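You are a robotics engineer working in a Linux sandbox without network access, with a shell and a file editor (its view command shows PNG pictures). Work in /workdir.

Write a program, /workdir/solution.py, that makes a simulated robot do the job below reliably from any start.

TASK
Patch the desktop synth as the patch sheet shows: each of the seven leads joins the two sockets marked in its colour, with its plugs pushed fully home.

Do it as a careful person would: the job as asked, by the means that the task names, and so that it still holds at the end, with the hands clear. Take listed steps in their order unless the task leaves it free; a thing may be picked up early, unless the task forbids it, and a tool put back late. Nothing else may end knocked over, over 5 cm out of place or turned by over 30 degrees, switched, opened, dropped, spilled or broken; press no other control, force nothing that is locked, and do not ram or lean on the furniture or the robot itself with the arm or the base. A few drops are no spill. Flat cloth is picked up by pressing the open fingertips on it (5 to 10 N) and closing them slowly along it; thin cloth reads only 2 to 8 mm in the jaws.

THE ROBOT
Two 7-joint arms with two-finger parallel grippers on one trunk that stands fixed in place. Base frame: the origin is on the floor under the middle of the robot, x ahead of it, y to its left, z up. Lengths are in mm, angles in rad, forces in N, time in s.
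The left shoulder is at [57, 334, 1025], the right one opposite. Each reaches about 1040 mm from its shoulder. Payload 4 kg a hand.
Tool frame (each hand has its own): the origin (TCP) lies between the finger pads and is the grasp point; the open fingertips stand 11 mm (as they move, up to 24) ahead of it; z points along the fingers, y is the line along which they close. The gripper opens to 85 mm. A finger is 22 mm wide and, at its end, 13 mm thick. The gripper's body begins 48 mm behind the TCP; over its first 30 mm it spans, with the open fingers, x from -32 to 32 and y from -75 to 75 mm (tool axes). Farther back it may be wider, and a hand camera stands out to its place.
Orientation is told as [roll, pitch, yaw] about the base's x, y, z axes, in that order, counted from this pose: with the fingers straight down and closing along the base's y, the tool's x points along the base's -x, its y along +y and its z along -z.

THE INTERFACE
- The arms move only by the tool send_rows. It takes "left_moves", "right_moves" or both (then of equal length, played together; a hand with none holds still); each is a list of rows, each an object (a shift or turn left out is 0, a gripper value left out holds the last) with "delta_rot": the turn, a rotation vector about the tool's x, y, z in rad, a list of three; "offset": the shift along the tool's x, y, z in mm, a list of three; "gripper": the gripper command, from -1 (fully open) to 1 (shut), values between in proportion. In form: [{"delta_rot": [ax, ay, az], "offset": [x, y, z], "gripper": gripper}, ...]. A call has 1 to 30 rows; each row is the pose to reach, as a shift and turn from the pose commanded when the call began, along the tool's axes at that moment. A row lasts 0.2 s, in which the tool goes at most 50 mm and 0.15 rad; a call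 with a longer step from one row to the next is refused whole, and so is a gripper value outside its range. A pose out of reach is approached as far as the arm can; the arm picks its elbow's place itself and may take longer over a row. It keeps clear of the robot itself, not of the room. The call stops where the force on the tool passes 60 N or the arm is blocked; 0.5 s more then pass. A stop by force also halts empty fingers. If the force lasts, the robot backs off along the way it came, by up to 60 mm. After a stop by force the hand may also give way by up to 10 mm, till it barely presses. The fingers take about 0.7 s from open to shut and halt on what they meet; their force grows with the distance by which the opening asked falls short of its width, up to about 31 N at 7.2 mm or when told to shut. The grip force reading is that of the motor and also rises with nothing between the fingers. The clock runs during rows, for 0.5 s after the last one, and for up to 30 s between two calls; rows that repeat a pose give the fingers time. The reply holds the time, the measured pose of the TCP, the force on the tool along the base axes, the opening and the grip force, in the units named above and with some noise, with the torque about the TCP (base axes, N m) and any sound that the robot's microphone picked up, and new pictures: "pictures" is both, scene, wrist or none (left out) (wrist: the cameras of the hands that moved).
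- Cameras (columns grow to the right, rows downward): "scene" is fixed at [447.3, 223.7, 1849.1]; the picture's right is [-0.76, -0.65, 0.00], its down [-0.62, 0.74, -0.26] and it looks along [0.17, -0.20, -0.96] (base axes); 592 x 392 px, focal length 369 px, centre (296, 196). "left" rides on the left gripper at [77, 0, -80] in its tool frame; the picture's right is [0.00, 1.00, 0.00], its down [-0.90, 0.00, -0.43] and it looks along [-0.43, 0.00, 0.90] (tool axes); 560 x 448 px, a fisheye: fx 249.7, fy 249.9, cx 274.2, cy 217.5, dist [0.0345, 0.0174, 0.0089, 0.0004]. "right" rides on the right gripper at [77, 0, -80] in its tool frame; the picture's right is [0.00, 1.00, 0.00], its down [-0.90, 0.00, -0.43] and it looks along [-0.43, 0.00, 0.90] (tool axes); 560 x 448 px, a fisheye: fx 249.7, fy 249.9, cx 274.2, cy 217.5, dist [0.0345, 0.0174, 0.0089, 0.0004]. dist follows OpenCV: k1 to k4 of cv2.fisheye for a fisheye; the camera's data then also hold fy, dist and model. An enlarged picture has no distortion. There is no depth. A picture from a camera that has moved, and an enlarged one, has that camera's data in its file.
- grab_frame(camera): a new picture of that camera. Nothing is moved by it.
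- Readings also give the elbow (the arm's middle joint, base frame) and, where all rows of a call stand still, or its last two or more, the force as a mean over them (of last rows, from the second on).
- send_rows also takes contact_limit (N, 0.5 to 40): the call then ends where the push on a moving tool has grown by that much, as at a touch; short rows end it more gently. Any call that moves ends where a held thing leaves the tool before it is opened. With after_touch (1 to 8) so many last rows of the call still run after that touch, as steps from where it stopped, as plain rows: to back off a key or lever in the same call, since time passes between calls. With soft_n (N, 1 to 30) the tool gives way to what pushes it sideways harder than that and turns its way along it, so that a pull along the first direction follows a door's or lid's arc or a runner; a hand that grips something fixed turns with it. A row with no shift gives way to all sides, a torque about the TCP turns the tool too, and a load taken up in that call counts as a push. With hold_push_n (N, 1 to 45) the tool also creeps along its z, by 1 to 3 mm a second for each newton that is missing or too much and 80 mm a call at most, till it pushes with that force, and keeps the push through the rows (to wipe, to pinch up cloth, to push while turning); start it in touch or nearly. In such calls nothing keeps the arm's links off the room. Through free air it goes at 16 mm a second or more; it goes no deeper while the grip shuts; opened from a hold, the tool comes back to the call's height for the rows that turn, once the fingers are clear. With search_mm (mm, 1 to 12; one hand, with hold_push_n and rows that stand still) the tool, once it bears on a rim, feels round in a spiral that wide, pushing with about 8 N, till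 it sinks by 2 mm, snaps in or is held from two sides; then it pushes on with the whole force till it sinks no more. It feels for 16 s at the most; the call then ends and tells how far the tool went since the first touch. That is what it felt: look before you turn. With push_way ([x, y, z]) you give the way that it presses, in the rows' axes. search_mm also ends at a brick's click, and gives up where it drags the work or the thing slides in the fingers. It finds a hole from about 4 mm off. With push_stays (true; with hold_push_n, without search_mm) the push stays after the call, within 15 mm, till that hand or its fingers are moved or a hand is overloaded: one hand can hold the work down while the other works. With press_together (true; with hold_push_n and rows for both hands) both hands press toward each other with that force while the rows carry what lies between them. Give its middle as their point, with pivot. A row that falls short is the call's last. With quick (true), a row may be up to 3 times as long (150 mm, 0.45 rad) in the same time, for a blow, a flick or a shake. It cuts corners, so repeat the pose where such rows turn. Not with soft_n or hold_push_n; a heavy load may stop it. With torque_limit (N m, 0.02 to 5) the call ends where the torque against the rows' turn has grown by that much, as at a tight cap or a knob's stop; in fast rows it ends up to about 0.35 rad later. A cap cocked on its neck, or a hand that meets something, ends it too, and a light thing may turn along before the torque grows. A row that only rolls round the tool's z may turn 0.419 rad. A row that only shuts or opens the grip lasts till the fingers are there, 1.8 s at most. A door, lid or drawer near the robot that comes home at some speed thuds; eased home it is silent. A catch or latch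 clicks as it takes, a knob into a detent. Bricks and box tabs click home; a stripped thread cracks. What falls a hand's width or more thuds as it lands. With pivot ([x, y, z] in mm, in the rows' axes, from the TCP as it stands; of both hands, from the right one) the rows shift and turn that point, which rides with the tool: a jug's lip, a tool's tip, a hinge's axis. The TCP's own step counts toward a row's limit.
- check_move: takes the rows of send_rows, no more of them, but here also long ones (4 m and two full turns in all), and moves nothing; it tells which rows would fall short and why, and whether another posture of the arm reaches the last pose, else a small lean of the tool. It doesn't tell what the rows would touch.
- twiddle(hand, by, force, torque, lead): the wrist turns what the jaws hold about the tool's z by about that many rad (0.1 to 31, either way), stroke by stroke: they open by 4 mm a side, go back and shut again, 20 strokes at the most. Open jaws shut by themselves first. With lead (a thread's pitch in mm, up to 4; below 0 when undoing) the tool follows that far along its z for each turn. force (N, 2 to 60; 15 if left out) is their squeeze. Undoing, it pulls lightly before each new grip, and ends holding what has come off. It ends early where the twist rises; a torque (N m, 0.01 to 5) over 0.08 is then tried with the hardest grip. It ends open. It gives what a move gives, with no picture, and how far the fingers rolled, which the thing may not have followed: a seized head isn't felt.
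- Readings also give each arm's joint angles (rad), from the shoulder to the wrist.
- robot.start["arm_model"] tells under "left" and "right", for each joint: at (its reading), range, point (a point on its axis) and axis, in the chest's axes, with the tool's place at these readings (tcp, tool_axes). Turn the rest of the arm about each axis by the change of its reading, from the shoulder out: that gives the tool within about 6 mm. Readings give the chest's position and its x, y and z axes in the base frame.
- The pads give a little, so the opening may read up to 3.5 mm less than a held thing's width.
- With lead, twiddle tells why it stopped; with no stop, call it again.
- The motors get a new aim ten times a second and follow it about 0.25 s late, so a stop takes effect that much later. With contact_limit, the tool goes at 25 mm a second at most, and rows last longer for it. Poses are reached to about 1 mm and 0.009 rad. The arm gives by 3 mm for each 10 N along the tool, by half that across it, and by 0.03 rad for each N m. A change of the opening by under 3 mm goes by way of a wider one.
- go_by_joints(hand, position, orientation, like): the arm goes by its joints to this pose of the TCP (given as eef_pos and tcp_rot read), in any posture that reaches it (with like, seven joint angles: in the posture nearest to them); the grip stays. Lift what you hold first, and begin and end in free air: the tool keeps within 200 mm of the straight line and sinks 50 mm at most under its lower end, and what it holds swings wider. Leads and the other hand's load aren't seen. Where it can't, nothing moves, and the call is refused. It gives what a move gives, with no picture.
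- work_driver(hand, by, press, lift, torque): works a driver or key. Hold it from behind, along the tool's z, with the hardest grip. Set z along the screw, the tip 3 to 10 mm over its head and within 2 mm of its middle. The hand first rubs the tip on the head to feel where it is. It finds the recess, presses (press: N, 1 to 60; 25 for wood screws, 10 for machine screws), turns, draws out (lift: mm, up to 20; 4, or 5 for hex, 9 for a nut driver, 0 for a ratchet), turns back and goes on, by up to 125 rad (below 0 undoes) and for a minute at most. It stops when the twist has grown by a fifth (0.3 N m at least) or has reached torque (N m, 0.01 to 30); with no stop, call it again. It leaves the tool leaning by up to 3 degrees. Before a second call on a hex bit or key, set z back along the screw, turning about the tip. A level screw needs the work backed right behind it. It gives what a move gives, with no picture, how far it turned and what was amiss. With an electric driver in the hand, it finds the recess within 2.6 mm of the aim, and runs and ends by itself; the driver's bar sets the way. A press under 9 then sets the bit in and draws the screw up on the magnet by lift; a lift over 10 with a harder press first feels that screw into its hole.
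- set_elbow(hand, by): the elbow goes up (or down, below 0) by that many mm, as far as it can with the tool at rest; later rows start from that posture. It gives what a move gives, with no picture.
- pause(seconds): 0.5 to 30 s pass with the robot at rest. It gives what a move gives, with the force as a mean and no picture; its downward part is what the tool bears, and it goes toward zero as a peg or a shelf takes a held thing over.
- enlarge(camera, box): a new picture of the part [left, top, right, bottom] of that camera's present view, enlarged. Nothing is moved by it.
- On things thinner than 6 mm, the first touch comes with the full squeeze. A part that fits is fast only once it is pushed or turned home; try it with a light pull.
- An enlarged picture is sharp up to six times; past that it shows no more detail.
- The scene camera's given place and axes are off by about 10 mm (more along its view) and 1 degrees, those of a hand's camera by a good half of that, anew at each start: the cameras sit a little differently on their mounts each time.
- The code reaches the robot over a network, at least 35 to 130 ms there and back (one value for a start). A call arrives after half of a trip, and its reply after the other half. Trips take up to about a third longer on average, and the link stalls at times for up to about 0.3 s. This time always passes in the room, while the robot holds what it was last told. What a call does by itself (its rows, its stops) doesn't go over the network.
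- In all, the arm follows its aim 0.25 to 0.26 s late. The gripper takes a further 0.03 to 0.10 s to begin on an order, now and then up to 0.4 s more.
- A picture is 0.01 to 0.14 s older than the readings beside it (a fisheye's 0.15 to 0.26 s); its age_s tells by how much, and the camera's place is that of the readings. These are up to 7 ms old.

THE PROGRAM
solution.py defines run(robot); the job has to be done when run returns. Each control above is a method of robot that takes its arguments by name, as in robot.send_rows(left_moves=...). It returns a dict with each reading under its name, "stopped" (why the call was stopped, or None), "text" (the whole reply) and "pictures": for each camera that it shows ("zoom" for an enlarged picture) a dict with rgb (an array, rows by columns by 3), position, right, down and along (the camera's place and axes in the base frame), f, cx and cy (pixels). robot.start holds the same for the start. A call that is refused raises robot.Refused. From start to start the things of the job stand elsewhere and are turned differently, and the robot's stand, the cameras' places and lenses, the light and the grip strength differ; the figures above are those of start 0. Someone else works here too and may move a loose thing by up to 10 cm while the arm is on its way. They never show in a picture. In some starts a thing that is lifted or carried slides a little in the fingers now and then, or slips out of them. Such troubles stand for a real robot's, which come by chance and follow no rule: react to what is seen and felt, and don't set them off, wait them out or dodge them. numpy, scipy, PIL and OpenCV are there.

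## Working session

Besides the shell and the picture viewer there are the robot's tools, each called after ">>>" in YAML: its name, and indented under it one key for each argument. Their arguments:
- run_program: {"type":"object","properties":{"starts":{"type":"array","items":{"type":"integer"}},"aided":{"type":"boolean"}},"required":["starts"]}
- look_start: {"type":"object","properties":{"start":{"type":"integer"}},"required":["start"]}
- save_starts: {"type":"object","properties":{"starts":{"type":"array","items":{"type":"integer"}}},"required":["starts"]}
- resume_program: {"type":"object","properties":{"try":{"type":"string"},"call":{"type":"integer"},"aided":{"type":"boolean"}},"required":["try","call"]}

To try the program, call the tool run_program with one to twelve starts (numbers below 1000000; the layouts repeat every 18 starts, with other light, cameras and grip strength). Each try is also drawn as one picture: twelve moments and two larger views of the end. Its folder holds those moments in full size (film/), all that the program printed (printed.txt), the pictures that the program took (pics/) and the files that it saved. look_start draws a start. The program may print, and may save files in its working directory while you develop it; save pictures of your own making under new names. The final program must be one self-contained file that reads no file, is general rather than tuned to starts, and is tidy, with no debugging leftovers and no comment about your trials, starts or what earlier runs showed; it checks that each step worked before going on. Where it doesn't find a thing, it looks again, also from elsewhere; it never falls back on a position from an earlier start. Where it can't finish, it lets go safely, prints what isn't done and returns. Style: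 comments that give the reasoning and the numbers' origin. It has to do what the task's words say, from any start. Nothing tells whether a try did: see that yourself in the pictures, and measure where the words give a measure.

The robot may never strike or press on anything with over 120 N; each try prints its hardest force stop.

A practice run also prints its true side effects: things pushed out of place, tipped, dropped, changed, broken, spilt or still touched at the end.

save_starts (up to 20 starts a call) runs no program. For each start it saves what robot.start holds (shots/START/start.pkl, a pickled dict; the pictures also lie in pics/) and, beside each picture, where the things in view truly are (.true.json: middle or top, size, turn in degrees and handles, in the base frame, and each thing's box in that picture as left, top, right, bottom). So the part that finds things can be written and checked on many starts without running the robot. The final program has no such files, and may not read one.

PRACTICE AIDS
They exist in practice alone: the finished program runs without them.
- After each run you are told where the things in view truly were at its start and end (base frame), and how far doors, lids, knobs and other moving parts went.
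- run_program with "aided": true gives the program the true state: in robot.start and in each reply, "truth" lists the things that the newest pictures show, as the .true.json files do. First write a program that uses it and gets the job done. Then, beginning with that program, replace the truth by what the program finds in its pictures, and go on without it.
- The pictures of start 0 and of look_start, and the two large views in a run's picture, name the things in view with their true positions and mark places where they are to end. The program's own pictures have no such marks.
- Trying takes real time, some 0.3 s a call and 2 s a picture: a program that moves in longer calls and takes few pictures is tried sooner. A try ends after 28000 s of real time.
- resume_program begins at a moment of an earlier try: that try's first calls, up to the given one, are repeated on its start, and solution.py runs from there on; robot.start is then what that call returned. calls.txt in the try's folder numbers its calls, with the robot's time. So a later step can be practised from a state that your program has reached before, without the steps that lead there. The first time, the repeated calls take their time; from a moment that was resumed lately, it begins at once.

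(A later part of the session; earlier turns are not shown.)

```bash
cd /workdir; cat dev/p8_job.py dev/p9_run.py
```

```text
# --------------------------------------------------------------------------- plugging in

ENTRY_DEPTH = 13.0                         # the pin slides in that far before the contact spring holds it up
HOME = 2.5                                 # mm over the socket up to which a picture counts a plug as home
PLAY = 24.0                                # an opening that frees a barrel but fits between its neighbours
# Places (ahead, aside) at which the pin is tried. The funnel takes a pin that is 3 mm off. What is least
# sure is the pin's distance from the camera, and the closing pads tend to nudge the plug ahead.
TOUCHES = ((-1, 0), (-4, 0), (2.5, 0), (-7, 0), (5.5, 0), (-1, 3), (-1, -3), (-10, 0), (8.5, 0))
# Pushes as (mm by which the grasp is raised, N that end them). The contact spring gives at 13 N;
# more is needed where the hand has to bend cables aside. A weak grip slides from 20 N on.
PUSHES = ((0, 25), (7, 28), (8, 34))
YIELD = np.array([0.5, 0.5, 0.85])         # mm that the arm gives for each newton, sideways and upward
# Balls (x, y, z, radius; tool frame) on the closed hand that come nearest to the panel:
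# knuckles, finger joints, outer links and camera.
UNDERSIDE = np.array([[12, 14, -25, 8], [12, -14, -25, 8], [6, 33, -26, 10], [6, -33, -26, 10],
                      [6, 44, -45, 10], [6, -44, -45, 10], [77, 0, -88, 24]], float)
TAIL_HEIGHT = 8 - RELIEF                   # a plugged plug, with its cable bent over its tail


class Patcher(Handler):
    """Plugs the leads in, one plug after the other, and puts right what went wrong on the way."""

    def __init__(self, robot):
        super().__init__(robot)
        self.proud = set()                 # sockets whose plug is in, but not known to be home
        self.snapped = set()               # sockets whose plug has been heard to snap in

    # ---- planning

    def sockets_of(self, colour):
        """Each hand serves the socket on its side, unless the other one is left with the last plug."""
        sockets = sorted(self.patch[colour], key=lambda k: -self.sockets()[k][1])
        if any(k in self.seated and list(self.held) == [h] for h, k in zip(HANDS, sockets)):
            sockets.reverse()
        return dict(zip(HANDS, sockets))

    def in_the_way(self, k, others, lean, heading):
        """By how many mm the plugs in the other sockets would hold a hand up at socket k."""
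        sockets = self.sockets()
        balls = sockets[k] - PAD_ON * UP + (UNDERSIDE[:, :3] - PAD_AT) @ tool_axes(lean, heading).T
        tails, radii = sockets[list(others)] + TAIL_HEIGHT * UP, UNDERSIDE[:, 3]
        apart = np.maximum(np.linalg.norm((balls - tails[:, None])[..., :2], axis=-1) - radii, 0)
        return np.sum(np.maximum(tails[:, 2:] - balls[:, 2] + radii, 0) * np.exp(-(apart / 8) ** 2))

    def stance(self, h, k, leans):
        """(cost, lean, heading) of the best way for a hand to hold a plug in a socket."""
        socket, options = self.sockets()[k], []
        for lean, inward in itertools.product(leans, (5, 10, 15, 22, 30, 40)):
            heading = self.heading(h, socket, inward)
            R = tool_axes(lean, heading)
            p = socket - PAD_ON * UP - R @ PAD_AT
            cost = max(self.posture(h, p + shift, R, other=(), stay=0)[0] for shift in (
                12 * R[:, 2], [8, -SIDE[h] * 5, CARRY_HEIGHT], -100 * R[:, 2]))      # in, above and drawn back
            cost += 0.03 * self.in_the_way(k, set(self.seated) - {k}, lean, heading)
            options.append((cost + 0.04 * lean + ((-SIDE[h] * heading - 40) / 28) ** 2, lean, heading))
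        return min(options)

    def plan_socket(self, h, k):
        """(lean, heading) for a socket. Steep fingers clear the plugs in front best, but with less than
        38 degrees the gripper's body touches a dangling plug's cable; far sockets need more lean."""
        cost, lean, heading = self.stance(h, k, [self.pitch(h)] if self.well_held(h) else (38, 41, 44, 47, 50))
        if cost < UNFIT:
            return lean, heading
        if not self.well_held(h):
            raise Trouble(f"the {h} hand cannot reach the socket at {self.sockets()[k].round()}")
        self.held[h].score = 0.0           # not with the plug held at this angle
        return self.plan_socket(h, k)

    def lead_order(self):
        """The sheet leaves the order free. Leads are taken before other loops droop over them,
        and as few plugs as may be stand in the hands' way."""
        places, costs = self.sockets(), {}
        plans = {k: self.plan_socket(h, k) for colour in COLOURS for h, k in self.sockets_of(colour).items()}
        for early, late in itertools.permutations(COLOURS, 2):
            lying = [plug.at for plug in self.lying.get(late, [])]
            gap = min([np.linalg.norm(at - places[j]) for at in lying for j in self.patch[early]], default=np.inf)
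            costs[early, late] = (5.0 * any(abs(self.room.to_synth(at)[1]) < SYNTH_BOX[2] for at in lying)
                                  + 3 * np.clip((220 - gap) / 80, 0, 1)
                                  + sum(0.1 * self.in_the_way(k, self.patch[early], *plans[k]) for k in self.patch[late]))
        return min(itertools.permutations(COLOURS),
                   key=lambda order: sum(costs[pair] for pair in itertools.combinations(order, 2)))

    # ---- looking

    def measure_in_hand(self, h, colour, view):
        """The plug may have slid between the pads. Along its axis that shows clearly; toward the camera
        only a large slide does, and its pitch is left as it was seen from two sides."""
        p, R = view.tool_pose()
        old = self.held[h]
        frame = np.array([old.way, np.cross([0, 1, 0], old.way), [0, 1, 0]])
        slides = np.array(list(itertools.product(np.arange(-14, 14.1), np.arange(-9, 9.1, 1.5), [0])))
        scores = pattern_scores(view, colour, (old.point(MIDDLE) + slides @ frame) @ R.T + p,
                                np.tile(R @ old.way, (len(slides), 1)))
        slid = old.moved(np.eye(3), slides[np.argmax(scores - np.sum((slides / [40, 20, 1]) ** 2, 1))] @ frame)
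        fits = []
        for start, spread in ((old, 0.15), (slid, 1.5)):
            def prior(at, way):
                return np.r_[frame @ ((at - p) @ R - start.at * [1, 0, 1]) / [3, spread, 1], (way @ R - old.way) / 0.005]
            fit = fit_plug(view, start.moved(R, p), prior, lambda points: behind_fingers(view.at, (p, R), points))
            fits.append(fit.moved(R.T, -R.T @ p))
        log('  in hand', h, P3(old.at), round(self.pitch(h)), '->', [(P3(frame @ (k.at - old.at)), round(float(k.score), 2)) for k in fits], truth(self, colour))
        fit = fits[int(fits[1].score > fits[0].score + 0.2 and np.linalg.norm(fits[1].at - old.at) > 3)]
        if fit.score > 0.5:
            self.held[h] = Plug(fit.at, old.way, old.score)

    def socket_offset(self, view, socket):
        """Where this picture has the nearby rings, against the survey; None if neither they nor
        the plugs around them are where they should be."""
        sockets = self.sockets()
        near = [k for k in range(16) if np.linalg.norm(sockets[k] - socket) < 95]
        free = [k for k in near if k not in self.seated]
        offsets = [view.on_level(uv, socket[2]) - sockets[free[i]] for i, uv in ring_pixels(view, sockets[free]).items()]
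        plugs = [pattern_scores(view, self.seated[k], sockets[[k]] - MIDDLE * UP, -UP[None])[0]
                 for k in near if k in self.seated]
        log('  rings', [P3(o[:2]) for o in offsets], P3(plugs + [0], 2))
        if offsets:
            return np.median(offsets, axis=0)
        return np.zeros(3) if max(plugs, default=0) > 0.7 else None

    def see_standing(self, view, colour, socket, expected=0.0):
        """How far a plug's shoulder stands over this socket, and the share of its edges that fit;
        (None, 0) if no plug is seen upright there."""
        tries = np.array(list(itertools.product((-1, 0, 1), (-1, 0, 1), np.arange(-4, 28, 0.5))))
        scores = pattern_scores(view, colour, socket + tries - MIDDLE * UP, np.tile(-UP, (len(tries), 1)))
        fits = [fit_plug(view, Plug(socket + start, -UP),
                         lambda at, way: np.r_[(at - socket)[:2] / 0.4, way[:2] / 0.005],
                         lambda points: points[..., 2] < socket[2] + 1)
                for start in (expected * UP, tries[scores > scores.max() - 0.02].mean(0))]
        log('  standing', colour, round(float(scores.max()), 2), P3(tries[scores > scores.max() - 0.02].mean(0)), [(P3(f.at - socket), round(float(f.score), 2)) for f in fits], truth(self, colour))
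        fit = fits[int(fits[1].score > fits[0].score + 0.08)]
        return (fit.at[2] - socket[2], fit.score) if fit.score > 0.5 and scores.max() > 0.25 else (None, 0)

    # ---- one plug

    def depth(self, h, socket):
        return socket[2] - self.plug_in_hand(h).point(TIP)[2]

    def sink(self, h, distance, step, limit):
        """Straight down in short rows, till the force stops it."""
        down = self.poses[h][1].T @ -UP
        rows = [{"offset": (k * down).tolist()} for k in np.linspace(0, distance, int(abs(distance) / step) + 2)[1:]]
        return self.note(self.robot.send_rows(**{h + "_moves": rows}, contact_limit=limit))

    def touch_places(self, depths):
        """A pin that came down on the funnel's rim sank a little deeper: the hole is next to that place."""
        yield from TOUCHES
        deepest = max(depths, key=depths.get)
        if depths[deepest] > np.median(list(depths.values())) + 1:
            yield from map(tuple, deepest + 2.7 * np.array([[-1, 0], [0, -1], [0, 1], [1, 0]]))

    def enter(self, h, aim, heading):
        """Find the hole by light touches."""
        p, R = self.holding(h, aim + (TIP + 5) * UP, heading)
        if self.shift(h, p, R, contact_limit=8)["stopped"]:
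            p[2] = self.poses[h][0][2] + 5
        depths = {}
        for ahead, aside in self.touch_places(depths):
            spot = p + turn(np.radians(heading) * UP) @ [ahead, aside, 0]
            if not self.has_barrel(h) or self.depth(h, aim) < -20:
                break
            if np.linalg.norm((self.poses[h][0] - spot)[:2]) > 0.8:
                self.place(h, spot, R)
            self.sink(h, ENTRY_DEPTH - self.depth(h, aim), 2.5, 7)
            log('  entered', ahead, aside, P3(self.plug_in_hand(h).at - aim), P3(self.force(h)))
            depths[ahead, aside] = self.depth(h, aim)
            if depths[ahead, aside] > 7 and self.has_barrel(h):
                return True
            self.shift(h, spot, speed=40)
        return False

    def push_step(self, h, down):
        """A side load of a few newtons jams the pin, and the arm drifts as it is loaded, so each step gives way
        to the side force. Cables that lean on the hand falsify that force; so a plug that takes more than its
        spring accounts for is wiggled too. Returns how far the hand got."""
        step, height = np.clip(YIELD * self.force(h), -2, 2) * [1, 1, 0] - down * UP, self.poses[h][0][2]
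        wiggles = [2.5 * level(k * np.pi / 3) for k in range(6) if self.force(h)[2] > 16]
        self.nudge(h, [step + wiggle for wiggle in wiggles] + [step, step])
        log('   step', P3(self.poses[h][0]), P3(self.force(h)), truth(self, self.colour) if hasattr(self, 'colour') else '')
        return height - self.poses[h][0][2]

    def push(self, h, socket, limit):
        """Push till the plug snaps in, and on till it stands; returns how far over the socket it was felt to end."""
        snaps = self.heard["snap"]
        for _ in range(18):
            at_limit = self.force(h)[2] > limit
            self.push_step(h, 0 if at_limit else 4)
            if self.heard["snap"] > snaps or at_limit or self.state["stopped"] or self.depth(h, socket) > TIP + 6:
                break
        for _ in range(3 * (self.heard["snap"] > snaps)):      # the snap comes up to 2 mm before the end
            if self.push_step(h, 3) < 0.4 or self.force(h)[2] > limit + 7:
                break
        return max(TIP - self.depth(h, socket), 0)

    def unload(self, h, most=60):
        self.nudge(h, [YIELD * np.clip(self.force(h), -most, most) * share for share in (0.5, 1, 1)])

    def note_socket(self, k, colour=None, home=False):
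        """What stands in a socket now."""
        self.proud.discard(k)
        if colour is None:
            self.seated.pop(k, None)
            self.snapped.discard(k)
        else:
            self.seated[k] = colour
            (self.snapped if home else self.proud).add(k)

    def grasp_standing(self, h, k, shoulder, R, higher=0):
        plug = Plug(shoulder, -UP)
        self.place(h, plug.point(PAD_ON - higher) - R @ PAD_AT, R, contact_limit=12)
        try:
            self.close_on(h, plug)
        except Trouble:
            if self.opening(h) < 1.0:
                self.note_socket(k)
            self.grip(h, PLAY)
            raise

    def press_home(self, h, colour, k, socket, lean, heading):
        """Push the plug home and let go. If it is held askew, or the fingers come to rest on its neighbours,
        they take it anew, higher up, as it stands in the socket. A plug snaps only once."""
        snaps, height = self.heard["snap"], 0
        for attempt, (higher, limit) in enumerate(PUSHES):
            if attempt:
                self.grasp_standing(h, k, socket + height * UP, tool_axes(lean, heading), higher)
            felt = self.push(h, socket, limit)
            log('  pushed', h, colour, round(felt, 1), P3(self.force(h)), 'snap', self.heard["snap"] > snaps, 'pitch', round(self.pitch(h)), 'heading', round(heading))
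            if felt > TIP - ENTRY_DEPTH + 2 and k not in self.seated:      # the pin is not in after all
                return self.unload(h)
            self.unload(h, 6)              # no more: a cable under the hand would lift it, and the plug with it
            self.let_go(h, PLAY)
            if self.force(h)[2] > 3:
                self.unload(h)
            self.note_socket(k, colour, self.heard["snap"] > snaps or k in self.snapped and felt < HOME)
            if k not in self.proud:
                return
            seen, _ = self.see_standing(self.look(h, Plug(socket, -UP).box(14)), colour, socket, felt)
            height = np.clip(felt if seen is None else seen, felt - 2, max(felt, TIP - ENTRY_DEPTH - 2))

    def lift_out(self, h, colour, k, heading):
        """Straight up: the spring lets go at 15 N, and the synth's weight holds it down."""
        socket, pops = self.sockets()[k], self.heard["pop"]
        if self.depth(h, socket) > -3:
            self.sink(h, -self.depth(h, socket) - 30, 3.0, 40)
        self.heard["pop"] = pops           # only pops that were not meant are counted
        if self.depth(h, socket) > -3:
            self.note_socket(k, colour)
            self.let_go(h, PLAY)
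            raise Trouble(f"the {colour} plug does not come out of its socket")
        self.note_socket(k)
        self.thread({h: self.holding(h, socket + CARRY_HEIGHT * UP, heading)})

    def insert(self, h, colour, k, lean, heading):
        socket = self.sockets()[k]
        view = self.look(h, np.vstack([self.plug_in_hand(h).box(12), corners(socket, 40, 70, 0)]))
        offset = self.socket_offset(view, socket)
        if (offset is None or np.linalg.norm(offset) > 3.5) and self.follow_synth(h):
            raise Trouble("the synth has moved")
        aim = socket if offset is None else socket + offset
        self.measure_in_hand(h, colour, view)
        if not self.well_held(h):
            raise Trouble(f"the {colour} plug has slid in the {h} jaws")
        if self.enter(h, aim, heading):
            self.press_home(h, colour, k, aim, lean, heading)
        if k not in self.seated:
            self.held[h].score = 0.0
            self.lift_out(h, colour, k, heading)
            self.follow_synth(h)
            raise Trouble(f"the {colour} plug did not go into its socket")
        self.leave(h)

    def stance_anew(self, k, hands, attempt):
        """(hand, lean, heading) to take a plug that stands in a socket; another one at each attempt."""
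        options = sorted((*self.stance(h, k, leans), h) for h in hands for leans in ((28, 32), (38, 44, 50)))
        options = [(h, lean, heading) for cost, lean, heading, h in options if cost < UNFIT]
        if not options:
            raise Trouble(f"no free hand reaches the socket at {self.sockets()[k].round()}")
        return options[attempt % len(options)]

    def reach_standing(self, h, colour, k, lean, heading, higher=0):
        """Grasp a plug that stands in a socket."""
        socket, R = self.sockets()[k], tool_axes(lean, heading)
        p = socket + (higher - PAD_ON) * UP - R @ PAD_AT
        if OTHER[h] not in self.held:
            self.rest(OTHER[h])
        if self.among_cables(h):
            self.leave(h)
        self.grip(h, PLAY + 4)
        self.jump(h, p - 150 * R[:, 2] + 20 * UP, R)
        self.thread({h: (p - 45 * R[:, 2], R)})
        height = self.see_standing(self.look(h, Plug(socket, -UP).box(16)), colour, socket)[0] or 0.0
        self.grasp_standing(h, k, socket + np.clip(height, 0, TIP - ENTRY_DEPTH) * UP, R, higher)

    def press_again(self, colour, k, attempt):
        """If that does not bring the plug home, something is under it: it is drawn, to be set in anew."""
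        h, lean, heading = self.stance_anew(k, HANDS, attempt)
        self.reach_standing(h, colour, k, lean, heading, PUSHES[1][0])
        self.press_home(h, colour, k, self.sockets()[k], lean, heading)
        if k in self.proud:
            self.reach_standing(h, colour, k, lean, heading)
            self.lift_out(h, colour, k, heading)

    # ---- one lead

    def beside(self, h, socket, heading):
        """Where a hand waits with its plug while the other one works at `socket`: the hands need
        115 mm between them, and the cable reaches that far."""
        return self.holding(h, socket + [-15, SIDE[h] * 118, CARRY_HEIGHT], heading)

    def plug_in(self, colour, hands, sockets, plans):
        """Plug the next plug in; with two to go, the hand that waits is the one nearer the robot's middle."""
        spots = {h: self.sockets()[k] for h, k in sockets.items()}
        h = hands[0] if len(hands) == 1 else HANDS[int(spots["left"][1] + spots["right"][1] > 0)]
        goals = {h: self.holding(h, spots[h] + CARRY_HEIGHT * UP, plans[h][1])}
        if len(hands) == 1:
            self.rest(OTHER[h])
        else:
            goals[OTHER[h]] = self.beside(OTHER[h], spots[h], plans[OTHER[h]][1])
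            if not all(map(self.over_synth, HANDS)):
                self.carry(0.8 * np.mean([p[1] for p, _ in goals.values()]))
        self.swivel_for(h, goals[h], self.holding(h, spots[h], plans[h][1]))
        self.thread(goals)
        if not all(map(self.has_barrel, hands)):
            raise Trouble(f"a {colour} plug has slipped in the jaws")
        self.insert(h, colour, sockets[h], *plans[h])

    def unplug(self, colour, k, plans, attempt):
        """The lead's other plug was lost or is badly held; this one is drawn to get at it again."""
        for other in list(self.held):
            try:
                if not self.has_barrel(other):
                    raise Trouble("the jaws hold only its cable")
                self.thread({other: self.beside(other, self.sockets()[k], plans[other][1])})
            except Trouble as trouble:     # too little of the lead is free to make way with it
                print(f"The {other} hand lets the {colour} lead go: {trouble}")
                self.let_go(other, 40)
                self.leave(other)
        h, lean, heading = self.stance_anew(k, [h for h in HANDS if h not in self.held], attempt)
        self.reach_standing(h, colour, k, lean, heading)
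        self.lift_out(h, colour, k, heading)

    def next_step(self, colour, attempt):
        """Take whatever step the lead's present state calls for."""
        for h in HANDS:
            if h not in self.held and self.among_cables(h):
                self.leave(h)
        if not self.held:
            self.check_synth()
        sockets = self.sockets_of(colour)
        to_go = [h for h in HANDS if sockets[h] not in self.seated]
        plans = {h: self.plan_socket(h, sockets[h]) for h in to_go}
        unready = [h for h in to_go if not self.well_held(h)]
        if not to_go:
            self.press_again(colour, min(self.proud & set(sockets.values())), attempt)
        elif not unready:
            self.plug_in(colour, to_go, sockets, plans)
        elif len(to_go) == 1:
            self.unplug(colour, sockets[OTHER[to_go[0]]], plans, attempt)
        elif not self.held:
            self.pick(colour)
        elif len(self.held) == 1:
            self.take_dangling(colour, {h: plans[h][0] for h in HANDS}, attempt)
        else:
            self.release_to_dangle(unready)

    def is_patched(self, colour):
        return sum(there == colour and k not in self.proud for k, there in self.seated.items()) == 2

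    def patch_lead(self, colour):
        """Go on till both plugs are home, or leave the lead for a later round."""
        log('LEAD', colour, self.sockets_of(colour), 't', self.state['time'])
        self.tried, troubles = [], 0
        self.colour = colour  # log
        for _ in range(40):
            self.check_holds(colour)
            if self.is_patched(colour) or troubles > 8:
                break
            try:
                self.next_step(colour, troubles)
            except (Trouble, self.robot.Refused) as trouble:
                troubles += 1
                print(f"{colour} lead: {trouble}")
                log('TROUBLE', colour, str(trouble)[:110], 't', self.state['time'])
                self.wait(SHUT_TIME)
        self.put_down(colour)

    # ---- the whole patch

    def inspect(self):
        """Look at the plugs from up to four sides, and note those that stand proud or are gone. Unless a plug
        has been heard to pop, it takes one clear picture or two half-hidden ones to outweigh its snap."""
        doubts, proud, gone = set(self.seated), [], []
        needed = 1 if self.heard["pop"] else 2
        self.check_synth()
        for h, aside, inward in (("left", 70, (0, 15)), ("right", -70, (0, 15)),
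                                 ("left", -50, (35, 25)), ("right", 50, (35, 25))):
            if not doubts:
                break
            self.rest(OTHER[h])
            self.open_wide(h)
            if self.view_from(h, self.room.synth[:3] + [0, aside, 20], 290, (20, 28), inward):
                view = self.look(h, corners(self.room.synth[:3] + 25 * UP, 40, 165, 25))
                seen = {k: self.see_standing(view, colour, self.sockets()[k]) for k, colour in self.seated.items()}
                heights = [height for height, _ in seen.values() if height is not None]
                usual = np.clip(np.median(heights + [0]), -2, 4)       # a picture may have them all 3 mm too high
                log('  usual', round(usual, 1), {k: (round(v[0] - usual, 1), round(v[1], 2)) for k, v in seen.items() if k in doubts and v[0] is not None and v[0] - usual > 1.5})
                for k in sorted(doubts):
                    height, share = seen[k]
                    if height is None:
                        gone += [k] * len(ring_pixels(view, self.sockets()[[k]]))
                    elif height - usual < HOME:
                        doubts.discard(k)
                    elif share > 0.85:
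                        doubts.discard(k)
                        self.proud.add(k)
                    else:
                        proud.append(k)
        log('INSPECT doubts', doubts, 'proud', proud, self.proud, 'gone', gone, self.heard)
        for k in doubts:
            if proud.count(k) >= needed:
                self.proud.add(k)
            elif gone.count(k) >= needed:
                self.note_socket(k)

    def open_leads(self):
        return [colour for colour in COLOURS if not self.is_patched(colour)]

    def patch_all(self):
        order = self.lead_order()
        log('ORDER', order)
        for _ in range(3):
            for colour in order:
                if not self.is_patched(colour):
                    self.patch_lead(colour)
            self.inspect()
            if not self.open_leads():
                break


def run(robot):
    patcher = Patcher(robot)
    try:
        patcher.survey()
        patcher.patch_all()
    except (Trouble, robot.Refused) as trouble:
        print(f"Stopped: {trouble}")
    for h in HANDS:
        try:
            patcher.rest(h)
        except (Trouble, robot.Refused) as trouble:
            print(f"The {h} hand did not get to its rest: {trouble}")
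    if patcher.open_leads():
        print("Not done: these leads are not patched:", ", ".join(patcher.open_leads()))
    else:
        print("All seven leads are patched.")
```

```bash
cd /workdir; cat dev/p1_base.py dev/p5_move.py; cat dev/dbg.py dev/e8.py
```

```text
import itertools

import cv2
import numpy as np
from scipy import ndimage
from scipy.optimize import least_squares
from scipy.spatial.transform import Rotation

HANDS = ("left", "right")
OTHER = {"left": "right", "right": "left"}
SIDE = {"left": 1.0, "right": -1.0}
UP = np.array([0.0, 0.0, 1.0])
TOOL_ZERO = np.diag([-1.0, 1.0, -1.0])     # tool axes at roll = pitch = yaw = 0

# Sizes of the things, in mm, measured in close-up pictures.
PITCH, ROW_GAP = 40.0, 46.0                # grid of the sockets
PANEL_HEIGHT = 55.0                        # socket rings above the desk
SYNTH_BOX = (-55.0, 112.0, 182.0, 0.0)     # front, back, half width and top, from the grid's middle
SHEET_BOX = (118.0, 400.0, 260.0, 280.0)   # the space behind the synth in which the sheet stands
DESK_GUESS = 740.0                         # desk height; only a seed, the panel is measured


class Trouble(Exception):
    """A step did not work; the message says what was seen or felt."""


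# --------------------------------------------------------------------------- geometry

def unit(v):
    v = np.asarray(v, float)
    return v / (np.linalg.norm(v, axis=-1, keepdims=True) + 1e-12)


def turn(rotvec):
    return Rotation.from_rotvec(np.asarray(rotvec, float)).as_matrix()


def rotvec(R):
    return Rotation.from_matrix(R).as_rotvec()


def level(angle):
    """Horizontal unit vector with this heading."""
    return np.array([np.cos(angle), np.sin(angle), 0.0])


def tool_axes(lean, heading, roll=0.0):
    """Fingers leaning from straight down toward `heading` (degrees), camera on the near side."""
    lean, heading, roll = np.radians([lean, heading, roll])
    return turn(heading * UP) @ turn([0, -lean, 0]) @ TOOL_ZERO @ turn(roll * UP)


def swing(a, b):
    """Smallest rotation that takes direction a to direction b."""
    axis = np.cross(a, b)
    return turn(unit(axis) * np.arctan2(np.linalg.norm(axis), np.dot(a, b)))


def corners(centre, *half):
    return np.asarray(centre, float) + np.array(list(itertools.product((-1, 1), repeat=3))) * half


def socket_grid(pose, scale=1.0):
    """The 16 sockets for a synth pose (x, y, z, yaw): 1 to 8 (back row), then A to H."""
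    local = [[(0.5 - row) * ROW_GAP, (3.5 - col) * PITCH, 0.0] for row in (0, 1) for col in range(8)]
    return scale * np.array(local) @ turn(pose[3] * UP).T + pose[:3]


# --------------------------------------------------------------------------- moving

UNFIT = 100.0                              # the cost of a posture that touches something
# Ways round a cable, as (share of the straight way, shift from there); the first is no detour.
DETOURS = ((0, [0, 0, 0]), (0, [0, 0, 25]), (0.4, [0, 25, 15]), (0.4, [0, -25, 15]))


def grip_command(opening):
    return float(np.clip(1 - 2 * opening / 85.0, -1, 1))


class Body:
    """The robot's two arms and cameras, addressed by poses in the base frame."""

    def __init__(self, robot):
        self.robot = robot
        self.state = dict(robot.start)
        chest = np.array(robot.start["chest position"])
        self.arms = {h: Arm(robot.start["arm_model"][h], chest) for h in HANDS}
        self.mounts = {h: Mount() for h in HANDS}
        self.lenses = {h: robot.start["pictures"][h] for h in HANDS}
        self.poses = {}
        self.room = Room()
        self.heard = {"snap": 0, "pop": 0}     # a plug snaps as it comes home and pops as it is drawn
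        self.note(robot.start)

    def note(self, reply):
        self.state.update(reply)
        for sound in self.heard:
            self.heard[sound] += (reply.get("heard") or "").count(sound)
        for h in HANDS:
            if h + "_eef_pos" in reply:
                R = Rotation.from_euler("xyz", reply[h + "_tcp_rot"]).as_matrix() @ TOOL_ZERO
                self.poses[h] = np.array(reply[h + "_eef_pos"], float), R
        return reply

    def joints(self, h):
        return np.array(self.state[h + "_joint angles"])

    def opening(self, h):
        return self.state[h + "_width"]

    def force(self, h):
        return np.array(self.state[h + "_wrist_force"])

    def wait(self, seconds):
        self.note(self.robot.pause(seconds=seconds))

    # ---- pictures

    def frame(self, h):
        return View(self.robot.grab_frame(camera=h)["pictures"][h], self.mounts[h])

    def look(self, h, points):
        """An enlarged picture from this hand that covers the points."""
        p, R = self.poses[h]
        axes = R @ CAMERA_AXES
        lens = dict(self.lenses[h], position=p + R @ CAMERA_AT,
                    right=axes[:, 0], down=axes[:, 1], along=axes[:, 2])
        uv, size = View(lens, self.mounts[h]).project(points), np.array(lens["rgb"].shape[1::-1])
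        low = np.clip(uv.min(0) - 3, 0, size - 40)
        high = np.clip(uv.max(0) + 3, low + 40, size)
        reply = self.robot.enlarge(camera=h, box=[int(k) for k in (*low, *high)])
        view = View(reply["pictures"]["zoom"], self.mounts[h])
        self.poses[h] = view.tool_pose()   # later and finer than the reading after the move
        return view

    # ---- postures

    def clearance(self, h, q, other=None, hand_gap=0):
        """For rows of joint angles: the least gap to the room and to the other arm."""
        balls = self.arms[h].balls(q)
        other = self.joints(OTHER[h]) if other is None else other
        gaps = self.room.distance(balls) - RADII
        gaps[:, :len(HAND_BALLS)] -= hand_gap
        gaps = gaps.min(1)
        if len(other):
            others = self.arms[OTHER[h]].balls(other)[0]
            apart = np.linalg.norm(balls[:, :, None] - others, axis=-1) - RADII[:, None] - RADII
            gaps = np.minimum(gaps, apart.min((1, 2)) - 15)
        return gaps

    def burden(self, h, q, other=None, hand_gap=0):
        """How bad rows of joint angles are: strained, near the room or the other arm, or in them."""
        gap = self.clearance(h, q, other, hand_gap)
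        links = self.arms[h].balls(q)[:, len(HAND_BALLS) + 1:]
        arm_gap = (self.room.distance(links) - ARM_RADII[1:]).min(1)
        return (self.arms[h].strain(q) + np.maximum(0, 1 - gap / 30) ** 2
                + 2 * np.maximum(0, 1 - arm_gap / 80) ** 2 + UNFIT * (gap < 0))

    def posture(self, h, p, R, near=None, other=None, stay=0.03, any_roll=False):
        """(cost, joint angles) of the best posture for a pose; the cost is UNFIT or more if none is clear.
        `other`: the other arm's joints to keep clear of; () leaves that arm out."""
        q = self.arms[h].postures(np.asarray(p, float), R)
        # With the camera toward the robot the wrist is rolled half a turn, one way or the other. Each
        # hand keeps to the way that lets it turn inward, so that it never unwinds with a lead in it.
        q = q[(q[:, 4] + q[:, 6] < 1) | any_roll]
        if not len(q):
            return 2 * UNFIT, None
        near = self.joints(h) if near is None else near
        cost = self.burden(h, q, other) + stay * np.sum((q - near) ** 2, 1)
        return cost.min(), q[cost.argmin()]

    def heading(self, h, p, inward):
        """A heading (degrees) that many degrees inward of the line from the shoulder to p."""
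        reach = np.asarray(p) - self.arms[h].shoulder
        return np.degrees(np.arctan2(reach[1], reach[0])) - SIDE[h] * inward

    def path_gap(self, h, a, b):
        """Clearance on the way between two postures, not counting what the ends lack already."""
        q = a + np.linspace(0, 1, 25)[:, None] * (b - a)
        gap = self.clearance(h, q)
        tcp = self.arms[h].forward(q)[2]
        line = tcp[0] + np.linspace(0, 1, 25)[:, None] * (tcp[-1] - tcp[0])
        stray = np.linalg.norm(tcp - line, axis=1).max() - 150
        sag = min(tcp[0, 2], tcp[-1, 2]) - 30 - tcp[:, 2].min()
        return min(gap.min() - min(gap[0] - 3, gap[-1] - 3, 15), -stray, -sag)

    def by_joints(self, h, p, R, q, splits=2):
        """A wide swing that is refused in one go is made in parts."""
        angles = Rotation.from_matrix(R @ TOOL_ZERO).as_euler("xyz")
        try:
            reply = self.robot.go_by_joints(hand=h, position=p.tolist(), orientation=angles.tolist(),
                                            like=q.tolist())
        except self.robot.Refused as refusal:
            if not splits:
                raise Trouble(f"the {h} hand cannot go to {p.round()}: {refusal}")
            halfway = (self.joints(h) + q) / 2
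            _, _, (middle,), (axes,) = self.arms[h].forward(halfway)
            self.by_joints(h, middle, axes, halfway, splits - 1)
            return self.by_joints(h, p, R, q, splits - 1)
        if self.note(reply)["stopped"]:
            raise Trouble(reply["stopped"])

    def jump(self, h, p, R, q=None):
        """Go through free air by the joints, by way of a higher pose if the direct way is not clear."""
        p, now = np.asarray(p, float), self.joints(h)
        if q is None:
            cost, q = self.posture(h, p, R)
            if cost >= UNFIT:
                raise Trouble(f"the {h} hand has no clear posture at {p.round()}")
        if self.path_gap(h, now, q) < 0:
            ways = []
            _, _, _, (halfway,) = self.arms[h].forward((now + q) / 2)
            middle = (self.poses[h][0] + p) / 2
            for shift in itertools.product((0, -80, -160), (0, -80, 80), (0, 60, 140)):
                for axes in (halfway, R, self.poses[h][1]):
                    cost, via = self.posture(h, middle + shift, axes, (now + q) / 2, stay=0.3, any_roll=True)
                    if cost < UNFIT and min(self.path_gap(h, now, via), self.path_gap(h, via, q)) >= 0:
                        ways.append((abs(via - now).max() + abs(q - via).max() + cost, len(ways),
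                                     (middle + shift, axes, via)))
            if not ways:
                raise Trouble(f"the {h} hand finds no clear way to {p.round()}")
            self.by_joints(h, *min(ways)[2])
        self.by_joints(h, p, R, q)

    def swivel_for(self, h, *poses):
        """Before straight moves to these poses, set the elbow so that it cannot drift into trouble on the way."""
        arm, now = self.arms[h], self.joints(h)
        here = arm.postures(*self.poses[h])
        here = np.vstack([now, here[abs(here - now).max(1) < 1.6]])
        paths = here[None]
        for p, R in poses:
            paths = np.concatenate([paths, arm.track(paths[-1], np.asarray(p, float), R)])
        costs = self.burden(h, paths.reshape(-1, 7), ()).reshape(paths.shape[:2])
        costs = costs[1:].max(0) + costs[-1] + self.burden(h, here) + 0.15 * np.sum((here - now) ** 2, 1)
        log('   swivel', h, round(costs[0], 1), round(costs.min(), 1)) if costs[0] > 2 else 0
        for k in np.argsort(costs)[:4]:
            if costs[k] > costs[0] - 1.0:
                break
            between = arm.forward(np.linspace(now, here[k], 9))[2]
            if np.linalg.norm(between - np.linspace(between[0], between[-1], 9), axis=1).max() < 18:
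                self.by_joints(h, *self.poses[h], here[k])
                return costs[k]
        return costs[0]

    # ---- straight moves

    def glide(self, goals, speed=120.0, opening=None, **options):
        """Move hands in straight lines to {hand: (p, R)}, easing in and out so that a hanging
        plug swings little. `speed` is the mean speed in mm/s. Returns the last reply."""
        starts, spans, seconds = {}, {}, 0.2
        for h, (p, R) in goals.items():
            starts[h] = p0, R0 = self.poses[h]
            spans[h] = np.asarray(p, float) - p0, rotvec(R @ R0.T)
            seconds = max(seconds, np.linalg.norm(spans[h][0]) / min(speed, 150),
                          np.linalg.norm(spans[h][1]) / 0.45)
        count = int(np.ceil(seconds / 0.2))
        shares = (1 - np.cos(np.pi * np.arange(1, count + 1) / count)) / 2
        for chunk in np.array_split(shares, int(np.ceil(count / 30))):
            moves = {}
            for h, (shift, spin) in spans.items():
                (p0, R0), (p, R) = starts[h], self.poses[h]
                moves[h + "_moves"] = [{"offset": ((p0 + k * shift - p) @ R).tolist(),
                                        "delta_rot": rotvec(R.T @ turn(k * spin) @ R0).tolist()}
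                                       for k in chunk]
                if opening is not None:
                    for row in moves[h + "_moves"]:
                        row["gripper"] = grip_command(opening)
            reply = self.note(self.robot.send_rows(**moves, **options))
            if reply["stopped"]:
                break
        return reply

    def travel(self, goals, **options):
        """A longer straight move through free air, which has to arrive."""
        for h in goals:
            self.swivel_for(h, goals[h])
        stopped = self.glide(goals, **options)["stopped"]
        if stopped:
            raise Trouble(stopped)
        for h, (p, R) in goals.items():
            if np.linalg.norm(self.poses[h][0] - p) > 20:
                raise Trouble(f"the {h} hand fell short of {np.round(p)}")

    def shift(self, h, p, R=None, **options):
        return self.glide({h: (p, self.poses[h][1] if R is None else R)}, **options)

    def nudge(self, h, shifts):
        """Rows as shifts from the commanded pose, so that the arm's load is kept."""
        rows = [{"offset": (shift @ self.poses[h][1]).tolist()} for shift in shifts]
        return self.note(self.robot.send_rows(**{h + "_moves": rows}))

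    def place(self, h, p, R=None, **options):
        """A short move with a correction: the first one may end 2 mm off."""
        for _ in range(2):
            stopped = self.shift(h, p, R, speed=60, **options)["stopped"]
            if stopped:
                raise Trouble(stopped)
            if np.linalg.norm((self.poses[h][0] - p)[:2]) < 1.0:
                break

    def thread(self, goals):
        """A slow move among cables. A pull of 15 N would draw a plug or drag the synth, so at a third of
        that the hands go back the way they came and try a detour; last, more slowly and more firmly."""
        starts = {h: self.poses[h] for h in goals}
        for h in goals:
            self.swivel_for(h, goals[h])
        for (limit, speed), (share, bulge) in itertools.product(((5, 120), (9, 15)), DETOURS):
            vias = {h: (p0 + share * (goals[h][0] - p0) + bulge, R0) for h, (p0, R0) in starts.items()}
            for leg in ([vias] if any(bulge) else []) + [goals]:
                stopped = self.glide(leg, speed, contact_limit=limit)["stopped"]
                if stopped:
                    break
            else:
                return
            log('SNAG', stopped[:60])
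            if "left the tool" in stopped:
                break
            self.glide(starts, speed=40)
        raise Trouble(stopped)

    def grip(self, h, opening):
        self.note(self.robot.send_rows(**{h + "_moves": [{"gripper": grip_command(opening)}]}))
        return self.opening(h)

    def open_wide(self, h):
        if self.opening(h) < 80:
            self.grip(h, 85)




# ======================= dev only =======================
import pickle as _pk, time as _tm, traceback as _tb
np.set_printoptions(suppress=True, linewidth=220, precision=1)
_LOG = open('log.txt', 'w')
def log(*a):
    print(*a, file=_LOG); _LOG.flush()
class Spy:
    def __init__(s, robot):
        s.r = robot; s.start = robot.start; s.Refused = robot.Refused; s.n = 0; s.calls = []; s.truth = []
    def __getattr__(s, name):
        f = getattr(s.r, name)
        def call(**kw):
            s.n += 1
            try: r = f(**kw)
            except s.Refused as e:
                log('#%d %s REFUSED %s' % (s.n, name, e)); raise
            if 'truth' in r: s.truth = r['truth']
            s.calls.append((s.n, name, kw, {k: v for k, v in r.items() if k != 'pictures'}))
            hs = [h for h in HANDS if h + '_moves' in kw or kw.get('hand') == h]
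            opt = {k: v for k, v in kw.items() if not k.endswith('_moves') and k not in ('position', 'orientation', 'like', 'hand')}
            line = '#%d %s t=%s %s' % (s.n, name, r.get('time', ''), opt or '')
            for h in hs:
                if h + '_eef_pos' in r:
                    line += ' | %s %s F%s w%s q%s e%s' % (h[0], r[h + '_eef_pos'], r[h + '_wrist_force'], r[h + '_width'], [round(a, 2) for a in r[h + '_joint angles']], [int(a) for a in r[h + '_elbow']])
            known = ('time', 'left', 'right', 'chest')
            extra = [l for l in r.get('text', '').split('\n') if not l.startswith(known) and name not in ('enlarge', 'grab_frame')]
            if name == 'check_move': extra = [r['text']]
            log(line, *extra)
            return r
        return call
def P3(v, n=1): return np.round(np.asarray(v, float), n if np.abs(v).max() > 1.5 else 3).tolist()
def truth(b, colour):
    return ' '.join('T%s/%s' % ([int(k) for k in t['centre']], t.get('tilt')) for t in b.robot.truth if t['name'] == colour + ' synth plug')
class Abort(Exception): pass
_log0 = log; _cnt = [0]
def log(*a):
    _log0(*a)
    if a and a[0] == 'TROUBLE':
        _cnt[0] += 1
        if _cnt[0] >= MAXT: raise Abort('too many troubles')
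MAXT = 14
_run = run; _survey = Patcher.survey; _b = []
def _s(b):
    _b.append(b); _survey(b)
    log('synth', b.room.synth.round(3).tolist(), round(b.misfit, 2), 'wall', b.room.walls[0], b.patch)
    log('mounts', [(m.error.round(2).tolist(), m.cast.round(3).tolist()) for m in b.mounts.values()])
    log('lying', {c: len(p) for c, p in b.lying.items()})
Patcher.survey = _s
def run(robot):
    global print
    spy = Spy(robot); t0 = _tm.time(); say = print
    print = lambda *a, **k: say(*a, **k) if k else _log0('PRINT', *a) if ' lead: ' not in a[0] else 0
    try: _run(spy)
    except Exception: log(_tb.format_exc())
    b = _b[0]
    log('END', b.proud, b.open_leads(), 'REAL', round(_tm.time() - t0), 'sim', b.state['time'])
    spy.enlarge(camera='scene', box=[150, 60, 450, 300])
    _pk.dump(spy.calls, open('calls.pkl', 'wb'))
    say('open', b.open_leads(), 'troubles', _cnt[0], 'sim', b.state['time'])
```

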